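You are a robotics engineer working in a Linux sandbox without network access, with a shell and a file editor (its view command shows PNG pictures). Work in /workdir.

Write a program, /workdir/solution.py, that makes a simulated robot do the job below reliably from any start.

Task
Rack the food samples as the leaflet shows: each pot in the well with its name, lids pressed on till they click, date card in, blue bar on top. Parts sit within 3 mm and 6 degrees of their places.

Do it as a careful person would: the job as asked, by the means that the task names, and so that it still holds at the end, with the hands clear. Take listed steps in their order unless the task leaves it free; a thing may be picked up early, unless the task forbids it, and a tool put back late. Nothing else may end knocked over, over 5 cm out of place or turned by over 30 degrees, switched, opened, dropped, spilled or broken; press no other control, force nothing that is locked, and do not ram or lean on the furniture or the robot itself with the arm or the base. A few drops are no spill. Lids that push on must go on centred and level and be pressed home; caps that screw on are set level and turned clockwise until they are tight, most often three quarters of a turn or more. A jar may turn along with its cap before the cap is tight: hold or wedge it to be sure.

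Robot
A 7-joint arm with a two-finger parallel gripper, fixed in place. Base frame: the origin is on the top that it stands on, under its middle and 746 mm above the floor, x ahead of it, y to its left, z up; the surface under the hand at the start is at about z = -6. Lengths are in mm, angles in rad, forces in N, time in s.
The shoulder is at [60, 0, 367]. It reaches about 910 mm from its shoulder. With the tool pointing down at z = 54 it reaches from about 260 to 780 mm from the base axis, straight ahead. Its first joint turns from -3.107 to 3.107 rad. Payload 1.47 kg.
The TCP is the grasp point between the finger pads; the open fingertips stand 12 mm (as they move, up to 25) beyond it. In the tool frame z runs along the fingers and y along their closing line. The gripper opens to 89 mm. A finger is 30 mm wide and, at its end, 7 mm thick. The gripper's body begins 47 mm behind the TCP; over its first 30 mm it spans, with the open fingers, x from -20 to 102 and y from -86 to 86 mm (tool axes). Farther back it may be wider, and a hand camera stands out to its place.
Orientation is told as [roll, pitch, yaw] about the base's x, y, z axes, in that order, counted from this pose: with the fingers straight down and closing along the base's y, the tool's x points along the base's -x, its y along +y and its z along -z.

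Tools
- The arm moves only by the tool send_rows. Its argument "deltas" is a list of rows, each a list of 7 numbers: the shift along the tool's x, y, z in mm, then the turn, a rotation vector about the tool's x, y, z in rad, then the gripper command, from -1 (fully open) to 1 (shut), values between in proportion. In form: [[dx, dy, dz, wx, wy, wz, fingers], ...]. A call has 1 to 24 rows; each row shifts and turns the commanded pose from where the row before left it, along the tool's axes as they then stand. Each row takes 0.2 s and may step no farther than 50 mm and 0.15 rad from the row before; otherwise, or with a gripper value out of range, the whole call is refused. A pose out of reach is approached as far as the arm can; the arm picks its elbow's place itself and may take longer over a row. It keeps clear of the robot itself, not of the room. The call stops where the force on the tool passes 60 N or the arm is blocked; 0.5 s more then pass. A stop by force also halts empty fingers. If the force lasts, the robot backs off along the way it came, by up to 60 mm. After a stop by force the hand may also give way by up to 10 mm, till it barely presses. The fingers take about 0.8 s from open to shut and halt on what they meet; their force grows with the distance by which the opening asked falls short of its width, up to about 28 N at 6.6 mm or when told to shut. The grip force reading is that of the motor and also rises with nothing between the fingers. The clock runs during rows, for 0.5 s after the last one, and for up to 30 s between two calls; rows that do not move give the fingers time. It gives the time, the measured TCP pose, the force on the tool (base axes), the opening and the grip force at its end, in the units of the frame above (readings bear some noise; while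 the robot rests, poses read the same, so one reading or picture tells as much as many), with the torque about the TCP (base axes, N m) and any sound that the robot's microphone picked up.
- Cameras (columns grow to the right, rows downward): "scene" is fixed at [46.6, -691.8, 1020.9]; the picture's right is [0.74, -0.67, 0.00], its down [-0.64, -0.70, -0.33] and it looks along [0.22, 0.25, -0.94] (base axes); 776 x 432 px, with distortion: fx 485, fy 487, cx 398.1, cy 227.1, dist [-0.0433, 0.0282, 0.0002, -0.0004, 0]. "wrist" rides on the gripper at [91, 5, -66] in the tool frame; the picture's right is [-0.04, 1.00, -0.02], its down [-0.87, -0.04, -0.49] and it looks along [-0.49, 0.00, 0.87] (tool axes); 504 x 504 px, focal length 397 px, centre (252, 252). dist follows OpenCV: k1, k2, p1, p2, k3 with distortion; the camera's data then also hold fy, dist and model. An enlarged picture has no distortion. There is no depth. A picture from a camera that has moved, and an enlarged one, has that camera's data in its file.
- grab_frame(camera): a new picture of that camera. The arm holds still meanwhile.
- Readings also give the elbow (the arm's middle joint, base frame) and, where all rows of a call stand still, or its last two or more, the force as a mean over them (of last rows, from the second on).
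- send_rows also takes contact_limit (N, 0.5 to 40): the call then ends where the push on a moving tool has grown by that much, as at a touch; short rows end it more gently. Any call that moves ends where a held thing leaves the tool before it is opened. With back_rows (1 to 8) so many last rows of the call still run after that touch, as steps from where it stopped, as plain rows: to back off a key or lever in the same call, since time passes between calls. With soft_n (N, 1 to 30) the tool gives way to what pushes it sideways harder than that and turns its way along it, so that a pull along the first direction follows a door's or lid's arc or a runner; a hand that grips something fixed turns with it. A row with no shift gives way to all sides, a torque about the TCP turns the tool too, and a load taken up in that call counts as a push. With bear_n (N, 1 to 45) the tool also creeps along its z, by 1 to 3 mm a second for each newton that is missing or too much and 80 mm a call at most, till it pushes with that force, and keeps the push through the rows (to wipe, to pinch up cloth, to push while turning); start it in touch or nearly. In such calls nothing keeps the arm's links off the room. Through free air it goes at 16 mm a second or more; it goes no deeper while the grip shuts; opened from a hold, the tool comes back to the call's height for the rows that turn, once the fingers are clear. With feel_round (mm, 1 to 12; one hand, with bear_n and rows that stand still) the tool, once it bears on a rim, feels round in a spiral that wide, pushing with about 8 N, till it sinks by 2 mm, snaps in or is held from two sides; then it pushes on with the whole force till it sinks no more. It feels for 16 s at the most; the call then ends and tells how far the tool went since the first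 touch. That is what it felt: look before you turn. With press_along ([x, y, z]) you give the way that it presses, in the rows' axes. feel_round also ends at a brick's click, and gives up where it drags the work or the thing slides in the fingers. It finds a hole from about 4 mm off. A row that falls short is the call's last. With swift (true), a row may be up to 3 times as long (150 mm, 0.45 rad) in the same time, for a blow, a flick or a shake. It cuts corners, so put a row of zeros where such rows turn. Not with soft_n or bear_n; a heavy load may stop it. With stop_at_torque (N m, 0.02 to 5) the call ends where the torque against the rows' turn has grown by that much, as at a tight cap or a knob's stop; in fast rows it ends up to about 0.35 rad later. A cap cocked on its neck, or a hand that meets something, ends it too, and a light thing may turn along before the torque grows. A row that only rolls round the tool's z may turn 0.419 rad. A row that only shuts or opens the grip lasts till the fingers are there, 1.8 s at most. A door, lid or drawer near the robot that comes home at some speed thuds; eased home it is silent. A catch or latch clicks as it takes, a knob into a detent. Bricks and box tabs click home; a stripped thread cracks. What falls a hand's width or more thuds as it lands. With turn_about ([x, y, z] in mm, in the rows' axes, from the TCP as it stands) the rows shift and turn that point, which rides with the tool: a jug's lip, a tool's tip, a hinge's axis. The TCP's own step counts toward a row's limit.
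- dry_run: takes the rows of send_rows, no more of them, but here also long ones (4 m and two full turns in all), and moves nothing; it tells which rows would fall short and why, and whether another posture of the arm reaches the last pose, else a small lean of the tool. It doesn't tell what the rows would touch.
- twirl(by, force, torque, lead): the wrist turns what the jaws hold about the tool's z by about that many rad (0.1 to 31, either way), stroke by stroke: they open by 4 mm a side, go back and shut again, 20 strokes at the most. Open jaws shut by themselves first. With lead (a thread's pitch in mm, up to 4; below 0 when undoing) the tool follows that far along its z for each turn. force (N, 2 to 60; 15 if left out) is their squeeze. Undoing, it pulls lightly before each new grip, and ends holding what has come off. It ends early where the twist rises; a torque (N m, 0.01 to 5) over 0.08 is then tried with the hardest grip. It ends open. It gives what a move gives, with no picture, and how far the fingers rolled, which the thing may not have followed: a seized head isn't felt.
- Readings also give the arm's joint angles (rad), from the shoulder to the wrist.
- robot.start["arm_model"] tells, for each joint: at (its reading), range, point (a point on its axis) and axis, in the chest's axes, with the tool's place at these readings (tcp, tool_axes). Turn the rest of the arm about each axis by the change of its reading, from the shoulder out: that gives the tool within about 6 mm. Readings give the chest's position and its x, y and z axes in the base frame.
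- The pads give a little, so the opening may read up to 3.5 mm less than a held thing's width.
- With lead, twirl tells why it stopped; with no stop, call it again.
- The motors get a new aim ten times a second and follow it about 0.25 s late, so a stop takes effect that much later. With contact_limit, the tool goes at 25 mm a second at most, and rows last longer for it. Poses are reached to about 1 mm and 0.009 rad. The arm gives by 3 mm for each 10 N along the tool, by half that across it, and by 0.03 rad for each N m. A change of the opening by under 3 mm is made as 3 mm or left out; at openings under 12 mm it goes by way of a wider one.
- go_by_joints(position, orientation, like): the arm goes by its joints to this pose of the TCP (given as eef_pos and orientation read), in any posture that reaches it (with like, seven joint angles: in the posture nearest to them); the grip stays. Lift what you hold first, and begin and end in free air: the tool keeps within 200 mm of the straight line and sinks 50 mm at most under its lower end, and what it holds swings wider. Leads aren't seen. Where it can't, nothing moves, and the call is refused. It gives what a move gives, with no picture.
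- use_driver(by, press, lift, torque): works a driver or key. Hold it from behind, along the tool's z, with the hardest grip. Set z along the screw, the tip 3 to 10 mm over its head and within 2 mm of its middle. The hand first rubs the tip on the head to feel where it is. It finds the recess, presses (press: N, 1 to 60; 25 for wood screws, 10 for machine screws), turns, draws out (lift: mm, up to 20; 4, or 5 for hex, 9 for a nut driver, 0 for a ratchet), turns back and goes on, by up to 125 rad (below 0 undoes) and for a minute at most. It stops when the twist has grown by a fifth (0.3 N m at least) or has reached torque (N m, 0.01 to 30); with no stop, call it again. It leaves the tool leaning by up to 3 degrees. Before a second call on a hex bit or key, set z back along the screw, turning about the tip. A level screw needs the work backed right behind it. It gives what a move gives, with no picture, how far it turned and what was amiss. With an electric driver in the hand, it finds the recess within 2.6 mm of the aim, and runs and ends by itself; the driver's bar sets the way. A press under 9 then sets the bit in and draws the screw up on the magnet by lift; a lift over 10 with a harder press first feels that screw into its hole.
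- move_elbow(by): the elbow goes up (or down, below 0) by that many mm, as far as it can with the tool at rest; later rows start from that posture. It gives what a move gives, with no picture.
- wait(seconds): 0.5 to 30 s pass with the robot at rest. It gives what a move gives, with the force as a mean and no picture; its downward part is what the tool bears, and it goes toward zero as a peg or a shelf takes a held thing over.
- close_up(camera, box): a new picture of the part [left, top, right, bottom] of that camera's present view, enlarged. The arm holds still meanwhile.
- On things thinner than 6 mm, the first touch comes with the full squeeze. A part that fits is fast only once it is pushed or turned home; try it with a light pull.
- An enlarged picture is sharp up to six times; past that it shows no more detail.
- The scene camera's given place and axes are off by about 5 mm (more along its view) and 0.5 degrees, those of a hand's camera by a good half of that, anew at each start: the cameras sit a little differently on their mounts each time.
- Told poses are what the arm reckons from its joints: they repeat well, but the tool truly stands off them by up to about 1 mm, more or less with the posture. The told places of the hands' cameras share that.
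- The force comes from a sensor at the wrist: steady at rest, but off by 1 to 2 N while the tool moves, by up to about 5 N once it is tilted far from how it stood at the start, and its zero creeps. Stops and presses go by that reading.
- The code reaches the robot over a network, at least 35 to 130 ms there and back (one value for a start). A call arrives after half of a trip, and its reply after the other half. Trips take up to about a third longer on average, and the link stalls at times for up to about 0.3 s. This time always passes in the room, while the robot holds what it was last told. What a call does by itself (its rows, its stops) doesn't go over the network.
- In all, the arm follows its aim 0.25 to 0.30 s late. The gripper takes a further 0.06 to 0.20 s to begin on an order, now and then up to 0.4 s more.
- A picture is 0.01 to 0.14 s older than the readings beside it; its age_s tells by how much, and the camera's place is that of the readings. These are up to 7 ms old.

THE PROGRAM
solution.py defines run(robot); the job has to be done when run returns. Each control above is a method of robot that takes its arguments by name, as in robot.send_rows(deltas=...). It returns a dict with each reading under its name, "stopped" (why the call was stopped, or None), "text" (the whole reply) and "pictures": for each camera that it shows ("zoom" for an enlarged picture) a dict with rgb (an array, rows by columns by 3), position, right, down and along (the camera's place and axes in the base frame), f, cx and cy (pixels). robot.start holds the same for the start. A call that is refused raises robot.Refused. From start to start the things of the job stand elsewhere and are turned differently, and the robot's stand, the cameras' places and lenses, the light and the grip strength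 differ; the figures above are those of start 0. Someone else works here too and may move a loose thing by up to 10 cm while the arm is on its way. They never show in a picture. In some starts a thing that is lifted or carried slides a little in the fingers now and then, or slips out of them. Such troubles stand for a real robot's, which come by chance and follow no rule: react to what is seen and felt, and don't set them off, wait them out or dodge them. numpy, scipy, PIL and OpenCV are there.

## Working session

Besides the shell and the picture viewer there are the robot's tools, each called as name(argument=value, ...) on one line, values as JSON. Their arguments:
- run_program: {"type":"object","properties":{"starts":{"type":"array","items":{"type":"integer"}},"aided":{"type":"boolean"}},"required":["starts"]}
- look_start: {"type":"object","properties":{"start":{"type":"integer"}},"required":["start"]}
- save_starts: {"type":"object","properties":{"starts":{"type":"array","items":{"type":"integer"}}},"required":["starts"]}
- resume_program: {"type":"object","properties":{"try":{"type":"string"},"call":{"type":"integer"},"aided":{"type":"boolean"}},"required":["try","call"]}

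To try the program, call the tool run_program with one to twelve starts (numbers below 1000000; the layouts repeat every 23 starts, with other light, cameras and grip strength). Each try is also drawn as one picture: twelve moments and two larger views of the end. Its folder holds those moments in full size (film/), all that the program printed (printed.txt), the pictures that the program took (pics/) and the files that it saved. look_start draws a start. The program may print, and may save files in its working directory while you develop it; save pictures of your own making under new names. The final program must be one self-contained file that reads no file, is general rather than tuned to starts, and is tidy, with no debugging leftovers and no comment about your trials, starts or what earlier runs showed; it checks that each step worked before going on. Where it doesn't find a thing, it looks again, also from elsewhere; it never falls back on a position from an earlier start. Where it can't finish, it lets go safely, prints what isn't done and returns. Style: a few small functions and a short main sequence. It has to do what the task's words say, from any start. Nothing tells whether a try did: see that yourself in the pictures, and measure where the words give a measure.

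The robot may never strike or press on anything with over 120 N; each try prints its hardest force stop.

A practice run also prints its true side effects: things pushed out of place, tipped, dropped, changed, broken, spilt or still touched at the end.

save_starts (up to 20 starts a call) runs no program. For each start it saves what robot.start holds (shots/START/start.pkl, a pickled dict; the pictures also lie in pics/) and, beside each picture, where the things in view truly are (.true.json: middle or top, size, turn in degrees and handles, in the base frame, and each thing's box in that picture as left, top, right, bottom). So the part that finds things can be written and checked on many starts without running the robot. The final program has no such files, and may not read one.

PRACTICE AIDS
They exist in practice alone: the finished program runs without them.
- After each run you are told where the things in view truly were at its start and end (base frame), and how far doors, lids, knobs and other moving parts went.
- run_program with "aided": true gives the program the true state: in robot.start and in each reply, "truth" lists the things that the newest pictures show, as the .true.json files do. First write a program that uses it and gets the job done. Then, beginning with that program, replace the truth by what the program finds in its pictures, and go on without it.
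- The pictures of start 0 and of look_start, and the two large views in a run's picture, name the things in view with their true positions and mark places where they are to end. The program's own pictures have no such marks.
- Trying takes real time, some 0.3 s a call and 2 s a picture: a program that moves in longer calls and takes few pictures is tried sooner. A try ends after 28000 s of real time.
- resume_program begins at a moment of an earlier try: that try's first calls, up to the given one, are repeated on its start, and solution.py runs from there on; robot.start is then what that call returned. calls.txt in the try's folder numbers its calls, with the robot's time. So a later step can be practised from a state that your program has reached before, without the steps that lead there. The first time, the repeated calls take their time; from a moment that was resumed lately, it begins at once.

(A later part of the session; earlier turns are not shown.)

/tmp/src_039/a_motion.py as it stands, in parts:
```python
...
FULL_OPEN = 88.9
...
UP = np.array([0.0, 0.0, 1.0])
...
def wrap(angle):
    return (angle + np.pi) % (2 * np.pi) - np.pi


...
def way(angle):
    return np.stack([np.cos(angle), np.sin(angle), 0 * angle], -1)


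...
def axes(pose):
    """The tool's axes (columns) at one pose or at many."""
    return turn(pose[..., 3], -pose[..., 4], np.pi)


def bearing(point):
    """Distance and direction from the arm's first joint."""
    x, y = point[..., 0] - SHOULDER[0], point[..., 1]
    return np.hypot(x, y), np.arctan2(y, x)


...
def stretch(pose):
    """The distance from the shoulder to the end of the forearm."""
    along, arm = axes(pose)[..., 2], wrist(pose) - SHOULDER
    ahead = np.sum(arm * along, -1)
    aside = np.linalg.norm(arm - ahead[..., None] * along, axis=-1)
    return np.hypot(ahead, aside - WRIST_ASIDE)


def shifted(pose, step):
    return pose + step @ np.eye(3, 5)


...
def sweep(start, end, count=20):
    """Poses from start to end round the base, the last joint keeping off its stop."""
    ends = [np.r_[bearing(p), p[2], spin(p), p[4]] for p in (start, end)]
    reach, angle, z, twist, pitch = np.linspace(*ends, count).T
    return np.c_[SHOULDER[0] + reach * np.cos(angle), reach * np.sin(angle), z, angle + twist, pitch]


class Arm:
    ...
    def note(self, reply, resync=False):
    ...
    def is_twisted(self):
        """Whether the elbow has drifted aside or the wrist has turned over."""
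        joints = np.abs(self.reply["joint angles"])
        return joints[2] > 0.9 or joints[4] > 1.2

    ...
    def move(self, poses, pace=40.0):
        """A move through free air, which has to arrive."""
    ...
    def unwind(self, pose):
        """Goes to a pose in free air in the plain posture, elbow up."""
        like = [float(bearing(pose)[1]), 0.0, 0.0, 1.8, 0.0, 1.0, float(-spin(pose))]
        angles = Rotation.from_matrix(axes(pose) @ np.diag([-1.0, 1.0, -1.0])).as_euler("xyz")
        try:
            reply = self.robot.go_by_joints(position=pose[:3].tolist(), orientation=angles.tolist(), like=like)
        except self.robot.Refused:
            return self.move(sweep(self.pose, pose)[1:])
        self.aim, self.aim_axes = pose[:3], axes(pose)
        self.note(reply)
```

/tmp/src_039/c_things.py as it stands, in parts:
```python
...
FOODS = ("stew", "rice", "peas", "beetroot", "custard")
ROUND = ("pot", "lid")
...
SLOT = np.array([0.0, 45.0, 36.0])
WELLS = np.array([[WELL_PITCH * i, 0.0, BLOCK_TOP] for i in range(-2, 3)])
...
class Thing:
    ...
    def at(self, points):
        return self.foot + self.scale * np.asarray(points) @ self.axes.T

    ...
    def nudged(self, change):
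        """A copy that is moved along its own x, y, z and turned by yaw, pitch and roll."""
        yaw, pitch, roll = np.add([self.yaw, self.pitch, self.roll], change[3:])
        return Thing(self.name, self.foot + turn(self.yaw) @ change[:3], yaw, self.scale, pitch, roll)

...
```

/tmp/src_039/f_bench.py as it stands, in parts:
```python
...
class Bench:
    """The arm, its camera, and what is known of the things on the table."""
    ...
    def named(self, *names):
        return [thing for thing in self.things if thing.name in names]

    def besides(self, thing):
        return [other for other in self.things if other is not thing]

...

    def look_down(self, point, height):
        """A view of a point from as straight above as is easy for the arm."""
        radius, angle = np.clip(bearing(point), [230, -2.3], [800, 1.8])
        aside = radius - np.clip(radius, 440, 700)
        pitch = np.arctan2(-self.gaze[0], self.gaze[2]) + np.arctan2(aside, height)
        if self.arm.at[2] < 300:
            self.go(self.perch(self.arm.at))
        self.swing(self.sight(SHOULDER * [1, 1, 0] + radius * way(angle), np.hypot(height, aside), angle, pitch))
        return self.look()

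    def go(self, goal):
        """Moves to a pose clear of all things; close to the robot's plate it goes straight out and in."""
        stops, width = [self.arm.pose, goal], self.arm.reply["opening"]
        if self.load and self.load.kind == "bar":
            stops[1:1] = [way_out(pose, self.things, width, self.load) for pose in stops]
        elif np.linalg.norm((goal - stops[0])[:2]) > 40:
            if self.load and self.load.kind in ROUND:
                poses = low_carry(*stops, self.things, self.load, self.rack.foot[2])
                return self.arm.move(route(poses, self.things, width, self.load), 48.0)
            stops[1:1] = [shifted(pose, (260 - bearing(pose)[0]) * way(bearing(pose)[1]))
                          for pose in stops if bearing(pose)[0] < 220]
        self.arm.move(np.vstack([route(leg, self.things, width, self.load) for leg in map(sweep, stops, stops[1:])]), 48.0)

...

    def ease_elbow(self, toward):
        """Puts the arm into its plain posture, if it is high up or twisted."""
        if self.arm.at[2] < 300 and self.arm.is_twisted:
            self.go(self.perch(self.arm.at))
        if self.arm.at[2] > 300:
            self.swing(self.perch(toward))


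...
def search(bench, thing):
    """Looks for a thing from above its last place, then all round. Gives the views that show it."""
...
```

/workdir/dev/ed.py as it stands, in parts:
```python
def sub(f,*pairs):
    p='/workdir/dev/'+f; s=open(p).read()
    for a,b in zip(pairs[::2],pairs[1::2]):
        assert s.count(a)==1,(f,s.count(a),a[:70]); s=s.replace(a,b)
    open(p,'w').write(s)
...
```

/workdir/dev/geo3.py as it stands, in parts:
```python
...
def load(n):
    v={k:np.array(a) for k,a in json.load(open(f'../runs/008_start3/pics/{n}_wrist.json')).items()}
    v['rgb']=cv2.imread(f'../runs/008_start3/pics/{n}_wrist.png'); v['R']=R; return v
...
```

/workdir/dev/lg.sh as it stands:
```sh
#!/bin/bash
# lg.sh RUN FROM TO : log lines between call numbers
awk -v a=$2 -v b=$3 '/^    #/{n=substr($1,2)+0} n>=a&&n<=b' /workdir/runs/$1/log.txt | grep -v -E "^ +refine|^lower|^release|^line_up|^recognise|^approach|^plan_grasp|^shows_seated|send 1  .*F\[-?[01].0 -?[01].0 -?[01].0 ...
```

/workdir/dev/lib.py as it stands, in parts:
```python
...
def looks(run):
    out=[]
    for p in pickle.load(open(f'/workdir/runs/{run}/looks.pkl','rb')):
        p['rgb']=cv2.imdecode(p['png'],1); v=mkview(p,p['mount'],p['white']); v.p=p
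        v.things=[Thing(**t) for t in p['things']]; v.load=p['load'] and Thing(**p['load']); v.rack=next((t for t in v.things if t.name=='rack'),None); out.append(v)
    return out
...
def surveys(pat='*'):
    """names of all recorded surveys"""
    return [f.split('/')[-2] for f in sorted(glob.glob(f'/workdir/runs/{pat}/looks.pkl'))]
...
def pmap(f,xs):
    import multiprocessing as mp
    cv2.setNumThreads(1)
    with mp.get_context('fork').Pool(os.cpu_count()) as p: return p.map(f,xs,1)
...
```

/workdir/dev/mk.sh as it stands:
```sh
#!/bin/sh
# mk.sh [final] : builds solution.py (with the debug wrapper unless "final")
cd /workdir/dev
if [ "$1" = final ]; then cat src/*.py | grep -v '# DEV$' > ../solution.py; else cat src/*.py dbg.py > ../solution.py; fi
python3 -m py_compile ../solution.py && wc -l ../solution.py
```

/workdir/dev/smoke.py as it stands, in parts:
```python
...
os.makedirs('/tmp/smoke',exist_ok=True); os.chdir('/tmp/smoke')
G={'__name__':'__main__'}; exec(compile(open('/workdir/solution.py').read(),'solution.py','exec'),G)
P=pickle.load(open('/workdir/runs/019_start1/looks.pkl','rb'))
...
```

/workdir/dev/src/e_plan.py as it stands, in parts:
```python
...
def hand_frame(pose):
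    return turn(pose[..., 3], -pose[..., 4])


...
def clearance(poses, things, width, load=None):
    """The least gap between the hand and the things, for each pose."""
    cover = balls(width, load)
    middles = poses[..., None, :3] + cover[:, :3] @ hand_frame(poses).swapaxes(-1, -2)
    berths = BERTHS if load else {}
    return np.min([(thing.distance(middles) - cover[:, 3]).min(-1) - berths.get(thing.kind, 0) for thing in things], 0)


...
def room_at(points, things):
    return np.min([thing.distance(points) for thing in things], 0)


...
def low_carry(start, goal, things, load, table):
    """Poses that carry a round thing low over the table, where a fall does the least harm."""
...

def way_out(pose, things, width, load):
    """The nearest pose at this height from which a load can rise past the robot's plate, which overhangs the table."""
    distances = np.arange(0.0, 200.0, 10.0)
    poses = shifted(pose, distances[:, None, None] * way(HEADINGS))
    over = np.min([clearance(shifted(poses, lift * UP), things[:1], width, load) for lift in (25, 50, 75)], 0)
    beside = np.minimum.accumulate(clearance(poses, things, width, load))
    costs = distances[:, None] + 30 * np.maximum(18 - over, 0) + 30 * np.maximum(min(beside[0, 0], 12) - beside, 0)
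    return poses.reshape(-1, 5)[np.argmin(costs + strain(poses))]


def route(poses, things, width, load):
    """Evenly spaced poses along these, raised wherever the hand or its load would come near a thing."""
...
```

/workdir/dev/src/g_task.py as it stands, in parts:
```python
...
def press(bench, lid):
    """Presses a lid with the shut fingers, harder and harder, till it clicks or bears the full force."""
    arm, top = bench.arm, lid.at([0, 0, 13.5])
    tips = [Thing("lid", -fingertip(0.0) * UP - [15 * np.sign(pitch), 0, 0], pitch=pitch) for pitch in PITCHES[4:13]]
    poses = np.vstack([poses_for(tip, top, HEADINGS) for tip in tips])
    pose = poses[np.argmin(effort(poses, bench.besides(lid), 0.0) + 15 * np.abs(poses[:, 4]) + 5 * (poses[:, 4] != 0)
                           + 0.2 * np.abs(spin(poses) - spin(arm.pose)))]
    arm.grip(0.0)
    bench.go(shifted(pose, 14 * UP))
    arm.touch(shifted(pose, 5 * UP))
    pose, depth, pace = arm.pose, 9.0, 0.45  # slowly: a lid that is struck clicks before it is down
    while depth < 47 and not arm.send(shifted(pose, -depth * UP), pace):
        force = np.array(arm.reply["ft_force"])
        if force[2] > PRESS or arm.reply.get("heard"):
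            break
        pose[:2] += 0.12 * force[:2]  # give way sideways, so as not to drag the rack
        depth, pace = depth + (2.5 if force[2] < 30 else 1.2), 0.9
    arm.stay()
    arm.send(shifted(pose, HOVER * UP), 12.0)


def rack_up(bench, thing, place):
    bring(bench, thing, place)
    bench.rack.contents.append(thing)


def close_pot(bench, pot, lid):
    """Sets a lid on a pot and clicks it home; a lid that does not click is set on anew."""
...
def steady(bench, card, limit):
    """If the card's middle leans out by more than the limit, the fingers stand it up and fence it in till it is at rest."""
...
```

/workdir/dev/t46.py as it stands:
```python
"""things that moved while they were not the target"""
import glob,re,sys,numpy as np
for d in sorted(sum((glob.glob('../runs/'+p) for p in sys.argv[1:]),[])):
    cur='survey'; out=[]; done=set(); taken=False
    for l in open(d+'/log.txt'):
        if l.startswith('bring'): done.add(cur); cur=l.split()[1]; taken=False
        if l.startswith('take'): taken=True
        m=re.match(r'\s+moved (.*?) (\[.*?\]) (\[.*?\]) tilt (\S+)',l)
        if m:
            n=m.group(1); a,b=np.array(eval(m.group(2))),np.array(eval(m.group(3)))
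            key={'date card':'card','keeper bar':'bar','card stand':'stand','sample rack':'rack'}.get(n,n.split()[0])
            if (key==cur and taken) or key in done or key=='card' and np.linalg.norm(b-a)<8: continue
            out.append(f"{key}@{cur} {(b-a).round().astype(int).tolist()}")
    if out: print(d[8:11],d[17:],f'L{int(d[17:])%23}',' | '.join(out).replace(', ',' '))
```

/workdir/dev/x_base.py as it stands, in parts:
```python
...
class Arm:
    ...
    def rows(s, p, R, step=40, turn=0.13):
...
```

```bash
cd /workdir/dev; python3 brief.py '040_*' | cut -c1-12,75-400; python3 t46.py '040_*' | cut -c1-200; ./lg.sh 040_start136 112 160 | grep -v -E "^look|in place" | cut -c1-130
```

```text
040_start136ive (stopped in row 5: the held thing left the too | search beetroot | #153 search the hand did not arrive (out of reach)
040_start13772 | re | re | re | lid 7.9 | re | re | lid 7.5
040_start140.75 | re | search beetroot | re | re | re | re
040_start1410.88 | search stew | re | re | lid 8.8 | bar 2.7
040_start14386 | re | re | lid 8.3 | re | lid 3.4 | search lid
040_start144.90 | re | search custard | lid 7.5
040_start149.87 | re | #74 lower the rice has slipped out | #74 set_down the rice has slipped out | search rice
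040_start15078 | stew 11.6
040_start15376 | re | re | lid 7.5 | lid 8.0 | lid 7.1 | feel
040_start15585 | re | re | lid 9.0 | lid 10.3 | lid 6.8 | feel | re | lid 8.5
040_start156 insert the hand did not arrive (stopped in row 6: the held thing left the t | search lid | lid 2.8 | re | search card | #419 search the card was not found | #419 approach the card was not found | search card | #464 search the card was not found
040_start15772 | search rice | re | re | lid 8.0 | re | re | lid 8.4
040 140 L2 beetroot@beetroot [-10 89 0]
040 141 L3 stew@stew [75 -61 0]
040 143 L5 pot@lid [-2 -2 -2]
040 144 L6 custard@custard [-80 48 0]
040 156 L18 card@lid [6 -6 -45] | stand@lid [58 -6 10]
040 157 L19 rice@rice [-65 -27 0]
#112 send 24 cl4 t180 [143.6 -384.5 62.7] [0 0 1.49] F[0 0 0] w39.3/17 q[-0.8 0.4 -0.4 2.5 0.6 0.3 -0.1]  TOUCH 24
-> above 0.4
is_home
-> home True 0.4
#114 send 5  t183 [143.8 -383.5 132.2] [0 0 1.49] F[0 0 0] w52/0 q[-0.7 0.2 -0.7 2.5 0.2 0.5 0.1]  
moved peas sample pot [143, -382, 90] [143, -384, 36] tilt 0
-> seated peas [0.1 -0.2] 0.76 3
bring beetroot
-> [164.44 23.26 56.57 0 -0.8] stretch 244 spin -0.2 regrasp
#119 send 24  t192 [311 38.7 105] [0 -0.8 -3.14] F[0 0 0] w62.1/0 q[0.1 0.4 0 2.3 0.1 1.2 0]  
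#120 send 4  t193 [212.8 23.9 105.3] [0 -0.8 -3.14] F[0 0 0] w62.1/0 q[0.1 0.2 0 2.7 0.1 1.1 0]  
-> err[-1.1 0.2 0.6] tilt 0/0 true 0
reach_round beetroot
#124 send 13 cl8 t198 [165.2 24 57.2] [0 -0.8 -3.14] F[1 0 0] w62.1/0 q[0.1 0.3 0 2.8 0.1 0.8 0]  
take beetroot beetroot
#127 send 1  t200 [165.5 23.9 57.4] [0 -0.8 -3.14] F[0 0 0] w39.6/18 q[0.1 0.3 0 2.8 0.1 0.8 0]  
#128 send 7  t202 [196.1 24 92] [0 -0.8 -3.14] F[0 0 -1] w39.6/18 q[0.1 0.2 0 2.7 0.1 1 0]  
set_down
#129 send 24  t208 [245.5 -281.8 111.6] [0 -0.8 2.09] F[0 0 -1] w39.6/18 q[-0.6 0.6 -0.4 2 0.2 1.4 -0.2]  
#130 send 24  t213 [-32.1 -456.3 92.7] [0 -0.8 1.42] F[0 1 -1] w39.6/18 q[-1.4 1.1 -0.6 1.2 0.4 1.7 -0.3]  
#131 send 7  t215 [-57.6 -342 91.5] [0 -0.8 1.31] F[0 0 0] w39.6/18 q[-1.3 0.8 -0.7 1.8 0.4 1.5 -0.4]  
#132 send 17 cl4 t219 [-57.3 -341.9 57.3] [0 -0.8 1.31] F[1 1 0] w39.6/18 q[-1.3 0.9 -0.6 1.8 0.4 1.4 -0.4]  TOUCH 17
-> above 0.7
#134 send 5  t222 [-70.1 -390.5 106.1] [0 -0.8 1.32] F[0 1 0] w51.7/0 q[-1.4 0.9 -0.6 1.6 0.4 1.6 -0.3]  
-> [-54.54 -331.37 51.82 -1.83 0] stretch 283 spin 0.1 
#137 send 8  t227 [-54.9 -330.7 122] [0 0 1.31] F[0 0 0] w61.5/0 q[-0.9 0.1 -1 2.7 0.3 0.4 -0.3]  
moved beetroot sample pot [153, 24, 25] [-54, -330, 25] tilt 0
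-> err[-0.5 0.7 0.6] tilt 0/0 true 0
reach_round beetroot
#141 send 13 cl8 t232 [-53.6 -330.2 51.9] [0 0 1.31] F[0 1 0] w61.5/0 q[-1.3 0.4 -0.5 2.6 0.8 0.3 -0.7]  
take beetroot beetroot
#144 send 1  t234 [-53.6 -330.2 52.2] [0 0 1.31] F[0 1 0] w39.3/17 q[-1.3 0.4 -0.5 2.6 0.8 0.3 -0.7]  
#145 send 5  t235 [-53.1 -330.5 86.6] [0 0 1.31] F[0 0 -1] w35.5/0 q[-1.1 0.3 -0.7 2.6 0.6 0.3 -0.5]  STOP stopped in row 5: the h
!! TROUBLE in take the hand did not arrive (stopped in row 5: the held thing left the tool
recover
#147 send 5  t238 [-53.4 -330.3 156.7] [0 0 1.31] F[0 1 -1] w51.7/0 q[-0.9 -0.1 -1.1 2.7 -0.2 0.5 0.1]  
search rack
#149 send 9  t241 [-105.2 -482.6 344.7] [0 0 1.24] F[0 0 0] w51.7/0 q[-0.9 0.2 -1.1 1.8 0.2 1.2 -0.2]  
#150 go_b 0  t244 [116.1 -391.9 347.1] [0 0.5 1.78] F[0 0 0] w51.7/0 q[-0.7 -0.8 -0.7 2.7 -0.7 0.7 0.5]  
-> err[0 0.8 0.2] tilt 0/0 true 0 dyaw -0.1
-> seated beetroot [-0.3 0.2] 0.73 43
search beetroot
#153 send 19  t249 [99 -392.7 347.3] [0 0.5 1.74] F[0 0 0] w51.7/0 q[-0.8 -0.8 -0.7 2.7 -0.7 0.7 0.4]  
!! TROUBLE in search the hand did not arrive (out of reach)
!! TROUBLE in bring the hand did not arrive (out of reach)
#154 send 18 cl10 t250 [99.5 -392.1 348.3] [0 0.5 1.74] F[0 0 0] w51.7/0 q[-0.8 -0.8 -0.7 2.7 -0.7 0.7 0.4]  
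cpu 33.303717345
```

```bash
cd /workdir/dev; grep -E "^    #|moved (card|date)|^bring|^press|^    look|HEARD|TROUBLE|stretch" ../runs/040_start156/log.txt | grep -v "send 1 " | grep -m1 -B22 -A3 -E "moved (card|date)" | sed -E 's/\.0\b//g; s/^ +//' | cut -c1-125
```

```text
#247 send 24  t394 [338.1 64.9 92.2] [-0 -0.01 1.57] F[0 0 0] w73.2/0 q[0.7 0 -0.4 2.9 0.1 0.2 1.7]  
look 49 #249
#251 send 13 {'contact_limit': 8} t399 [338.3 62.9 21.8] [-0 -0.01 1.57] F[0 0 0] w73.2/0 q[0.2 0.4 0.1 2.8 0.6 -0.1 1.3]  
look 50 #253
#255 send 3  t403 [338 61.8 42.9] [-0 -0.01 1.57] F[0 -0 -0] w51.7/22 q[0.4 0.3 0 2.8 0.6 0 1.3]  
#256 send 24  t409 [438.2 192.2 134.2] [0 -0 -3.14] F[0 -0 0] w51.7/22 q[0.9 0.2 -0.4 2.4 0.2 0.5 0.3]  
#257 send 21  t414 [361.9 292.1 111.9] [0 0 -1.71] F[0 -0 0] w51.7/22 q[0.9 0.3 -0.1 2.4 0.1 0.4 -0.7]  
look 51 #259
#261 send 15 {'contact_limit': 4} t419 [361.3 290.8 82.7] [0 0 -1.71] F[0 -0 0] w51.7/21 q[0.8 0.4 -0.1 2.4 0.1 0.4 -0.7]  ST
#263 send 5  t422 [361.1 290 152.9] [0 0 -1.71] F[0 0 0] w63.6/0 q[0.8 0.1 -0.1 2.4 0 0.6 -0.7]  
look 52 #266
press lid
#268 send 4  t426 [362.2 291.8 110.1] [0 0 -1.83] F[0 -0 0] w0/21 q[0.8 0.3 -0.1 2.4 0.1 0.4 -0.6]  
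#269 send 3 {'contact_limit': 3} t428 [362 292.1 100.7] [0 0 -1.83] F[0 -0 0] w0/21 q[0.8 0.3 -0.1 2.4 0.1 0.4 -0.6]  
#270 send 21  t433 [363 292.4 96.4] [0 0 -1.83] F[-1 -3 9] w0/22 q[0.8 0.3 -0.1 2.4 0.1 0.4 -0.6]  
#271 send 3  t434 [363.1 292.5 96.2] [0 0 -1.83] F[-3 -4 14] w0/22 q[0.8 0.3 -0.1 2.4 0.1 0.4 -0.6]  
#272 send 3  t435 [363 291.8 95.1] [0 0 -1.83] F[-1 -2 13] w0/22 q[0.8 0.3 -0.1 2.4 0.1 0.4 -0.6] snap 
#274 send 7  t438 [361.7 290.7 171.5] [0 0 -1.83] F[0 -0 0] w0/21 q[0.8 0.1 -0.1 2.4 0 0.6 -0.6]  
look 53 #276
bring lid
-> [166.7 11.03 25.97 0.26 -0.8] stretch 257 spin 0.2 regrasp
#278 send 18  t446 [213.9 24.5 74.1] [-0.01 -0.8 -2.88] F[0 0 0] w73.5/0 q[0.6 0.4 -0.4 2.6 0.1 1 -0.2]  
moved date card [443, 100, 60] [449, 94, 15] tilt 97
moved card stand [446, 99, 11] [504, 93, 21] tilt 90
look 54 #280
#282 send 13 {'contact_limit': 8} t451 [166.3 8.7 25.3] [-0.01 -0.8 -2.88] F[0 0 0] w73.5/0 q[0.6 0.5 -0.3 2.7 0.2 0.7 -0.2] 
```

```bash
cd /workdir/dev; cat > t47.py <<'E'
from lib import *
V=looks('040_start156')
for i,v in enumerate(V[38:55],38): print(i,v.p['tag'][:8],[(u['centre'],u['tilt']) for u in v.p['truth'] if 'card' in u['name']])
a,b=V[50],V[51]
things=b.things; load=b.load; rack=b.rack
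start=a.p['pose'].copy(); start[2]=42.9; goal=b.p['pose']
path=route(low_carry(start,goal,things,load,rack.foot[2]),things,51.7,load)
card=[t for t in things if t.name=='card']; stand=[t for t in things if t.name=='stand']
print(card[0].foot,card[0].yaw,card[0].scale)
pts=card[0].at([[x,0,110] for x in (-28,28)])
for i,p in enumerate(path[:26]): print(i,p[:4].round(1), round(clearance(p,card,51.7)), round(clearance(p,stand,51.7,load)), ((pts-p[:3])@hand_frame(p)).round().ravel())
E
python3 t47.py | sed -E 's/\.0\b//g; s/  +/ /g'
```

```text
38 recognis [([443, 100, 60], 3)]
39 recognis [([443, 100, 60], 3), ([446, 99, 11], 0)]
40 line_up [([443, 100, 60], 3), ([446, 99, 11], 0)]
41 line_up [([443, 100, 60], 3), ([446, 99, 11], 0)]
42 shows_se [([443, 100, 60], 3), ([446, 99, 11], 0)]
43 close_po [([443, 100, 60], 3), ([446, 99, 11], 0)]
44 recognis [([443, 100, 60], 3), ([446, 99, 11], 0)]
45 line_up [([443, 100, 60], 3), ([446, 99, 11], 0)]
46 line_up [([443, 100, 60], 3), ([446, 99, 11], 0)]
47 shows_se [([443, 100, 60], 3), ([446, 99, 11], 0)]
48 close_po [([443, 100, 60], 3), ([446, 99, 11], 0)]
49 recognis [([443, 100, 60], 3), ([446, 99, 11], 0)]
50 line_up [([443, 100, 60], 3), ([446, 99, 11], 0)]
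51 line_up [([443, 100, 60], 3), ([446, 99, 11], 0)]
52 shows_se [([443, 100, 60], 3), ([446, 99, 11], 0)]
53 close_po [([443, 100, 60], 3), ([446, 99, 11], 0)]
54 recognis [([449, 94, 15], 97), ([504, 93, 21], 90)]
[446.12 100.11 1.05] 4.351429578421237 1.0608481191346009
0 [338.2 62.8 103. -1.6] 40 67 [-65. 119. 14. -9. 97. 15.]
1 [350.6 58.7 123. -1.5] 36 75 [-61. 111. -6. -7. 86. -5.]
2 [361.8 57.8 133. -1.4] 34 80 [-55. 104. -16. -4. 75. -15.]
3 [368.1 62.7 133. -1.4] 30 78 [-44. 100. -16. 5. 68. -15.]
4 [373.5 68.4 153. -1.3] 30 96 [-33. 97. -35. 14. 61. -35.]
5 [376.9 75.2 153. -1.2] 26 95 [-21. 93. -35. 24. 54. -35.]
6 [380.3 81.9 153. -1.1] 25 95 [-10. 89. -35. 32. 46. -35.]
7 [383.6 88.6 163. -1.1] 32 105 [ 1. 83. -45. 40. 38. -45.]
8 [387. 95.4 163. -1. ] 32 105 [ 11. 76. -45. 46. 28. -45.]
9 [390.5 102.3 163. -0.9] 33 105 [ 20. 68. -45. 51. 18. -45.]
10 [393.9 109.2 163. -0.9] 33 105 [ 27. 60. -45. 55. 7. -45.]
11 [397.4 116.1 163. -0.8] 34 105 [ 34. 50. -45. 58. -4. -45.]
12 [400.9 123.1 163. -0.7] 34 105 [ 39. 40. -45. 60. -16. -45.]
13 [403.3 130.2 163. -0.6] 37 105 [ 44. 30. -45. 61. -27. -45.]
14 [403.3 137.6 143. -0.6] 34 85 [ 50. 21. -25. 62. -38. -25.]
15 [406.7 144.7 123. -0.5] 39 65 [ 52. 9. -5. 60. -50. -5.]
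16 [410.2 151.9 103. -0.4] 36 46 [ 52. -3. 15. 56. -62. 15.]
17 [413.8 159.1 83. -0.4] 28 26 [ 51. -14. 35. 50. -74. 35.]
18 [417.5 166.4 93. -0.3] 29 35 [ 48. -26. 25. 44. -85. 25.]
19 [421.1 173.6 113. -0.2] 27 55 [ 44. -37. 5. 35. -96. 5.]
20 [425.8 180.5 133. -0.1] 26 76 [ 38. -48. -15. 25. -106. -15.]
21 [432.1 186.9 133. -0.1] 26 77 [ 29. -57. -15. 11. -114. -15.]
22 [438.5 193.2 133. 0. ] 29 79 [ 18. -65. -15. -3. -121. -15.]
23 [444.9 199.6 123. 0.1] 26 72 [ 6. -72. -5. -19. -126. -5.]
24 [451.2 206. 123. 0.1] 30 74 [ -6. -78. -5. -35. -130. -5.]
25 [453.2 213.4 113. 0.2] 33 68 [ -15. -84. 5. -47. -134. 5.]
```

```bash
cd /workdir/dev; cat > t48.py <<'E'
from lib import *
import re,collections
n=0;bad=[];rows=[]
for d in sorted(glob.glob('../runs/03[6-9]_*')+glob.glob('../runs/040_*')):
    prev=None
    for l in open(d+'/log.txt'):
        m=re.match(r'\s+#(\d+) (\w+) (\d+) .*?t\d+ \[(.*?)\] \[(.*?)\] .*q\[(.*?)\]',l)
        if not m: continue
        p,o,q=(np.array(m.group(i).split(),float) for i in (4,5,6))
        pose=np.r_[p,wrap(o[2]+np.pi),o[1]]
        if m.group(2)=='go_b':
            n+=1
            if abs(q[2])>0.3: bad.append((round(bearing(pose)[1],1),round(bearing(pose)[0]),round(p[2]),o[1],round(stretch(pose)),q.tolist()))
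        elif prev is not None and prev[2]>300 and p[2]>300 and int(m.group(3))>2: rows.append((d[8:],m.group(1),prev.round(),p.round(),o[1],q))
        prev=p
print(n,len(bad),len(rows))
for b in sorted(bad)[::max(1,len(bad)//22)]: print(*b)
for r in rows[:12]: print(*r)
E
python3 t48.py | sed -E 's/\.0\b//g; s/  +/ /g; s/,//g'
```

```text
1335 270 37
-1.7 387 354 0.41 286 [-2.3 -0.7 0.5 2.6 0.5 0.8 -0.5]
-1.4 396 347 0.5 265 [-0.7 -0.8 -0.7 2.7 -0.7 0.7 0.5]
-1.2 385 348 0.44 272 [-0.4 -0.8 -0.7 2.6 -0.7 0.8 0.6]
-1.1 346 220 0 288 [-1.4 -0.3 0.4 2.6 0.1 0.8 1.8]
-1 391 356 0.44 282 [-1.7 -0.8 0.7 2.6 0.8 0.8 -0.6]
-0.9 381 364 0.31 313 [-0.2 -0.7 -0.6 2.5 -0.5 0.9 0.4]
-0.7 372 362 0.26 318 [-1.3 -0.6 0.5 2.5 0.4 1 -0.4]
-0.5 416 346 0.54 271 [0.3 -0.7 -0.8 2.6 -0.8 0.6 0.5]
-0.3 388 354 0.42 284 [0.4 -0.8 -0.7 2.6 -0.7 0.8 0.6]
-0.3 478 348 0.46 345 [0.3 -0.3 -0.6 2.4 -0.4 0.5 0.3]
-0.2 392 349 0.51 261 [-1 -0.8 0.7 2.7 0.8 0.8 -0.6]
-0.1 389 346 0.49 262 [0.6 -0.8 -0.7 2.7 -0.8 0.7 0.5]
0.1 385 348 0.44 272 [0.9 -0.8 -0.7 2.6 -0.7 0.8 0.5]
0.2 391 352 0.44 280 [1 -0.8 -0.7 2.6 -0.8 0.8 0.6]
0.4 684 484 0.77 518 [0.9 0.2 -0.5 1.7 0.3 0.5 -0.2]
0.5 416 338 0.63 244 [-0.1 -0.6 0.6 2.7 0.9 0.4 -0.7]
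0.5 417 340 0.63 246 [-0.1 -0.6 0.6 2.7 0.9 0.5 -0.7]
0.7 416 347 0.48 286 [-0.1 -0.7 0.7 2.6 0.8 0.7 -0.7]
0.8 390 355 0.41 289 [0.2 -0.7 0.6 2.6 0.5 0.8 -0.4]
0.9 386 348 0.44 273 [0.1 -0.8 0.7 2.6 0.8 0.9 -0.7]
0.9 398 351 0.5 269 [0.1 -0.8 0.7 2.6 0.8 0.8 -0.7]
1.1 406 340 0.62 239 [0.5 -0.7 0.6 2.7 0.9 0.5 -0.7]
1.2 395 350 0.48 271 [0.4 -0.8 0.7 2.6 0.8 0.8 -0.6]
036_start100 128 [ 178. -369. 355.] [ -9. -383. 353.] 0.44 [-1.6 -0.6 -0.2 2.7 -0.1 0.6 -0. ]
036_start104 348 [670. 98. 495.] [635. 92. 555.] 0.53 [ 0.1 -0. 0.1 1.6 0. 1. -0. ]
036_start99 8 [438. 69. 556.] [434. 61. 360.] 0.29 [ 0.2 -0.6 -0. 2.5 -0. 0.9 0.1]
036_start99 72 [ 475. -296. 345.] [434. 58. 360.] 0.29 [ 0.5 -0.6 -0.3 2.5 -0.2 0.9 0.3]
036_start99 314 [570. -27. 345.] [434. 60. 360.] 0.28 [ 0.6 -0.6 -0.4 2.5 -0.4 0.9 0.3]
036_start99 368 [567. 49. 344.] [434. 59. 359.] 0.28 [ 0.2 -0.5 -0. 2.5 -0. 0.9 0.1]
037_start103 408 [431. 188. 340.] [450. 88. 342.] 0.58 [-0.3 -0.7 0.5 2.7 0.7 0.5 -0.6]
037_start103 427 [431. 189. 339.] [450. 87. 342.] 0.57 [-0.3 -0.7 0.5 2.7 0.7 0.5 -0.6]
037_start109 243 [443. 38. 348.] [432. 150. 345.] 0.5 [ 1. -0.7 -0.7 2.7 -0.7 0.6 0.5]
037_start110 236 [482. 290. 346.] [326. 292. 354.] 0.45 [ 0.5 -0.6 0.3 2.7 0.3 0.6 -0.1]
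037_start110 320 [570. 22. 345.] [324. 290. 354.] 0.47 [ 0.3 -0.7 0.5 2.7 0.5 0.7 -0.3]
037_start110 339 [570. 21. 345.] [326. 289. 354.] 0.46 [ 0.5 -0.6 0.3 2.7 0.3 0.6 -0.1]
```

```bash
cd /workdir/dev; python3 - <<'E'
from ed import *
sub('src/a_motion.py','''            return self.move(sweep(self.pose, pose)[1:])
''','''            self.send(sweep(self.pose, pose)[1:])
            return self.note(self.reply, resync=True)
''','"""Goes to a pose in free air in the plain posture, elbow up."""','"""Goes to a pose in free air in the plain posture, elbow up, or else as near to it as it can."""')
sub('src/e_plan.py','''def way_out(''','''def off_base(pose, things, width, load):
    """The pose moved out from the base, and as far up as it takes to be clear there."""
    radius, angle = bearing(pose)
    poses = shifted(pose, (260 - radius) * way(angle) + np.arange(0.0, 200.0, 10.0)[:, None] * UP)
    return poses[np.argmax(np.minimum(clearance(poses, things, width, load), 10 if load else 35))]


def way_out(''')
sub('src/f_bench.py','''            stops[1:1] = [shifted(pose, (260 - bearing(pose)[0]) * way(bearing(pose)[1]))
                          for pose in stops if bearing(pose)[0] < 220]
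''','''            stops[1:1] = [off_base(pose, self.things, width, self.load) for pose in stops if bearing(pose)[0] < 220]
''')
E
cat > t50.py <<'E'
"""kinematic dry run of the whole job: least clearances of all commanded paths. usage: t50.py ROUNDS"""
import lib,collections,traceback
from lib import *
lib.L=lambda *a:0; lib._f=lib._err=lambda *a:0; lib._S={'truth':[]}
class FArm(Arm):
    def __init__(s): s.width=FULL_OPEN; s.sounds=''; s.reply={'opening':FULL_OPEN,'stopped':None,'joint angles':[0]*7,'ft_force':[0,0,0],'heard':'snap'}; s.put(np.r_[500,0,500,0,0.]); s.log=[]
    def put(s,p): s.at=s.aim=p[:3].copy(); s.axes=s.aim_axes=axes(p)
    def send(s,poses,pace=40,**o):
        P=np.vstack([s.pose,poses]); P[:,3]=np.unwrap(P[:,3])
        Q=np.vstack([np.linspace(a,b,3+int(np.linalg.norm(a[:3]-b[:3])/8))[1:] for a,b in zip(P,P[1:])]); b=s.bench
        who='>'.join([f.name for f in traceback.extract_stack() if f.name in('approach','reach_round','take','release','set_down','insert','press','steady','look_down','ease_elbow','unwind','lower')])
        for t in b.things:
            if t is b.target and ('reach' in who or 'release' in who or 'press' in who or 'steady' in who): continue
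            c=clearance(Q,[t],s.reply['opening']); s.log.append((c.min(),who,t.kind,b.target.kind,Q[np.argmin(c)].round(1)))
        s.log.append((650-stretch(Q).max(),who,'FAR',b.target.kind,Q[np.argmax(stretch(Q))].round(1)))
        s.log.append((stretch(Q).min()-150,who,'NEAR',b.target.kind,Q[np.argmin(stretch(Q))].round(1)))
        s.put(P[-1])
        if 'press' in who: s.sounds+='snap'
    def stay(s,*a,**k): pass
    def unwind(s,p): s.send(sweep(s.pose,p)[1:]); s.reply['joint angles'][2]=0
    def grip(s,w):
        s.width=w; s.reply['opening']=w+3 if sys._getframe(1).f_code.co_name=='take' else w; return s.reply['opening']
def one(job):
    run,seed=job; rng=np.random.default_rng(seed*1000+int(run[9:]))
    p=next(p for p in pickle.load(open(f'/workdir/runs/{run}/looks.pkl','rb')) if len(p['things'])>15)
    b=Bench.__new__(Bench); b.arm=FArm(); b.arm.bench=b; b.things=[Thing(**t) for t in p['things']]; b.rack,=b.named('rack'); b.held=b.load=None
    b.eye,b.gaze=np.array([91,5,-66.]),np.array([-.49,0,.87]); b.look=lambda:None
    def recognise(bench,t,views,least=None):
        if seed and least and t.kind in ROUND and rng.random()<.25:
            for _ in range(30):
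                f=t.foot+rng.uniform(50,100)*way(rng.uniform(0,7))
                if room_at(f+5*UP,bench.besides(t))>45 and room_at(f+80*UP,bench.besides(t))>20: t.foot=f; return False
        b.arm.reply['joint angles'][2]=1.0*(rng.random()<.15)
        return True
    def lower(bench,pose,*a): bench.arm.send(pose)
    lib.recognise=recognise; lib.lower=lower; lib.is_hollow=lambda *a:False; lib.is_in_place=lib.shows_seated=lambda *a:True; lib.follow_rack=lambda *a:1
    lib.held_lid=lib.held_card=lambda t,v:t
    lib.as_seated=lambda bench,t,pl,v:(t.nudged([0,3*(rng.random()<.5),0,0,0,0]),t,1)
    try:
        for f,w in zip(FOODS,WELLS): b.target,=b.named(f); rack_up(b,b.target,w)
        for f,l in zip(FOODS,rng.permutation(b.named('lid'))): b.target=l; close_pot(b,*b.named(f),l)
        search(b,b.rack); b.target,=b.named('card'); rack_up(b,b.target,SLOT); steady(b,b.target,1.5)
        b.target,=b.named('bar'); rack_up(b,b.target,WELLS[2]); b.target,=b.named('card'); steady(b,b.target,2.9); search(b,b.rack)
    except Trouble as e: b.arm.log.append((-99,str(e)[:10],'-',b.target.kind,np.r_[b.target.foot,bearing(b.target.foot)[0]].round()))
    return [(*r,f'L{int(run[9:])%23}.{seed}') for r in b.arm.log if r[0]<(12 if r[2] in('card','leaflet','wall') else 4)]
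if __name__=='__main__':
    runs={int(r[9:])%23:r for r in surveys('03[6-9]_*')+surveys('040_*')}
    R=sum(pmap(one,[(r,s) for s in range(int(sys.argv[1])) for r in runs.values()]),[]); G=collections.defaultdict(list)
    for r in R: G[r[1:4]].append(r)
    print(len(runs),'layouts')
    for k,v in sorted(G.items(),key=lambda kv:min(r[0] for r in kv[1]))[:32]:
        w=min(v,key=lambda r:r[0]); print(round(w[0]),*k,len(v),w[5],*w[4].tolist())
E
time python3 t50.py 2
```

```text
23 layouts
-49 approach>ease_elbow>unwind wall pot 4 L21.0 498.2 -1.8 499.4 -0.0 0.0
-1 press pot lid 230 L7.0 374.8 65.6 82.9 -0.5 0.0
0 approach NEAR pot 2 L20.0 336.8 64.5 151.1 0.8 0.3
2 insert>lower pot lid 227 L7.0 509.8 -23.7 75.7 -0.6 0.0
2 reach_round leaflet pot 2 L22.0 840.3 -297.1 53.4 -0.8 0.9
7 take leaflet pot 2 L22.0 840.3 -297.1 55.9 -0.8 0.9
real	3m32.690s
user	6m52.746s
sys	0m5.048s
```

```bash
cd /workdir/dev; ./mk.sh && python3 smoke.py | tail -3; sed -i 's/range(int(sys.argv\[1\]))/range(*map(int,sys.argv[1:]))/' t50.py; nohup python3 t50.py 2 9 > /tmp/t50.out 2>&1 &
```

```text
1584 ../solution.py
smoke done
```

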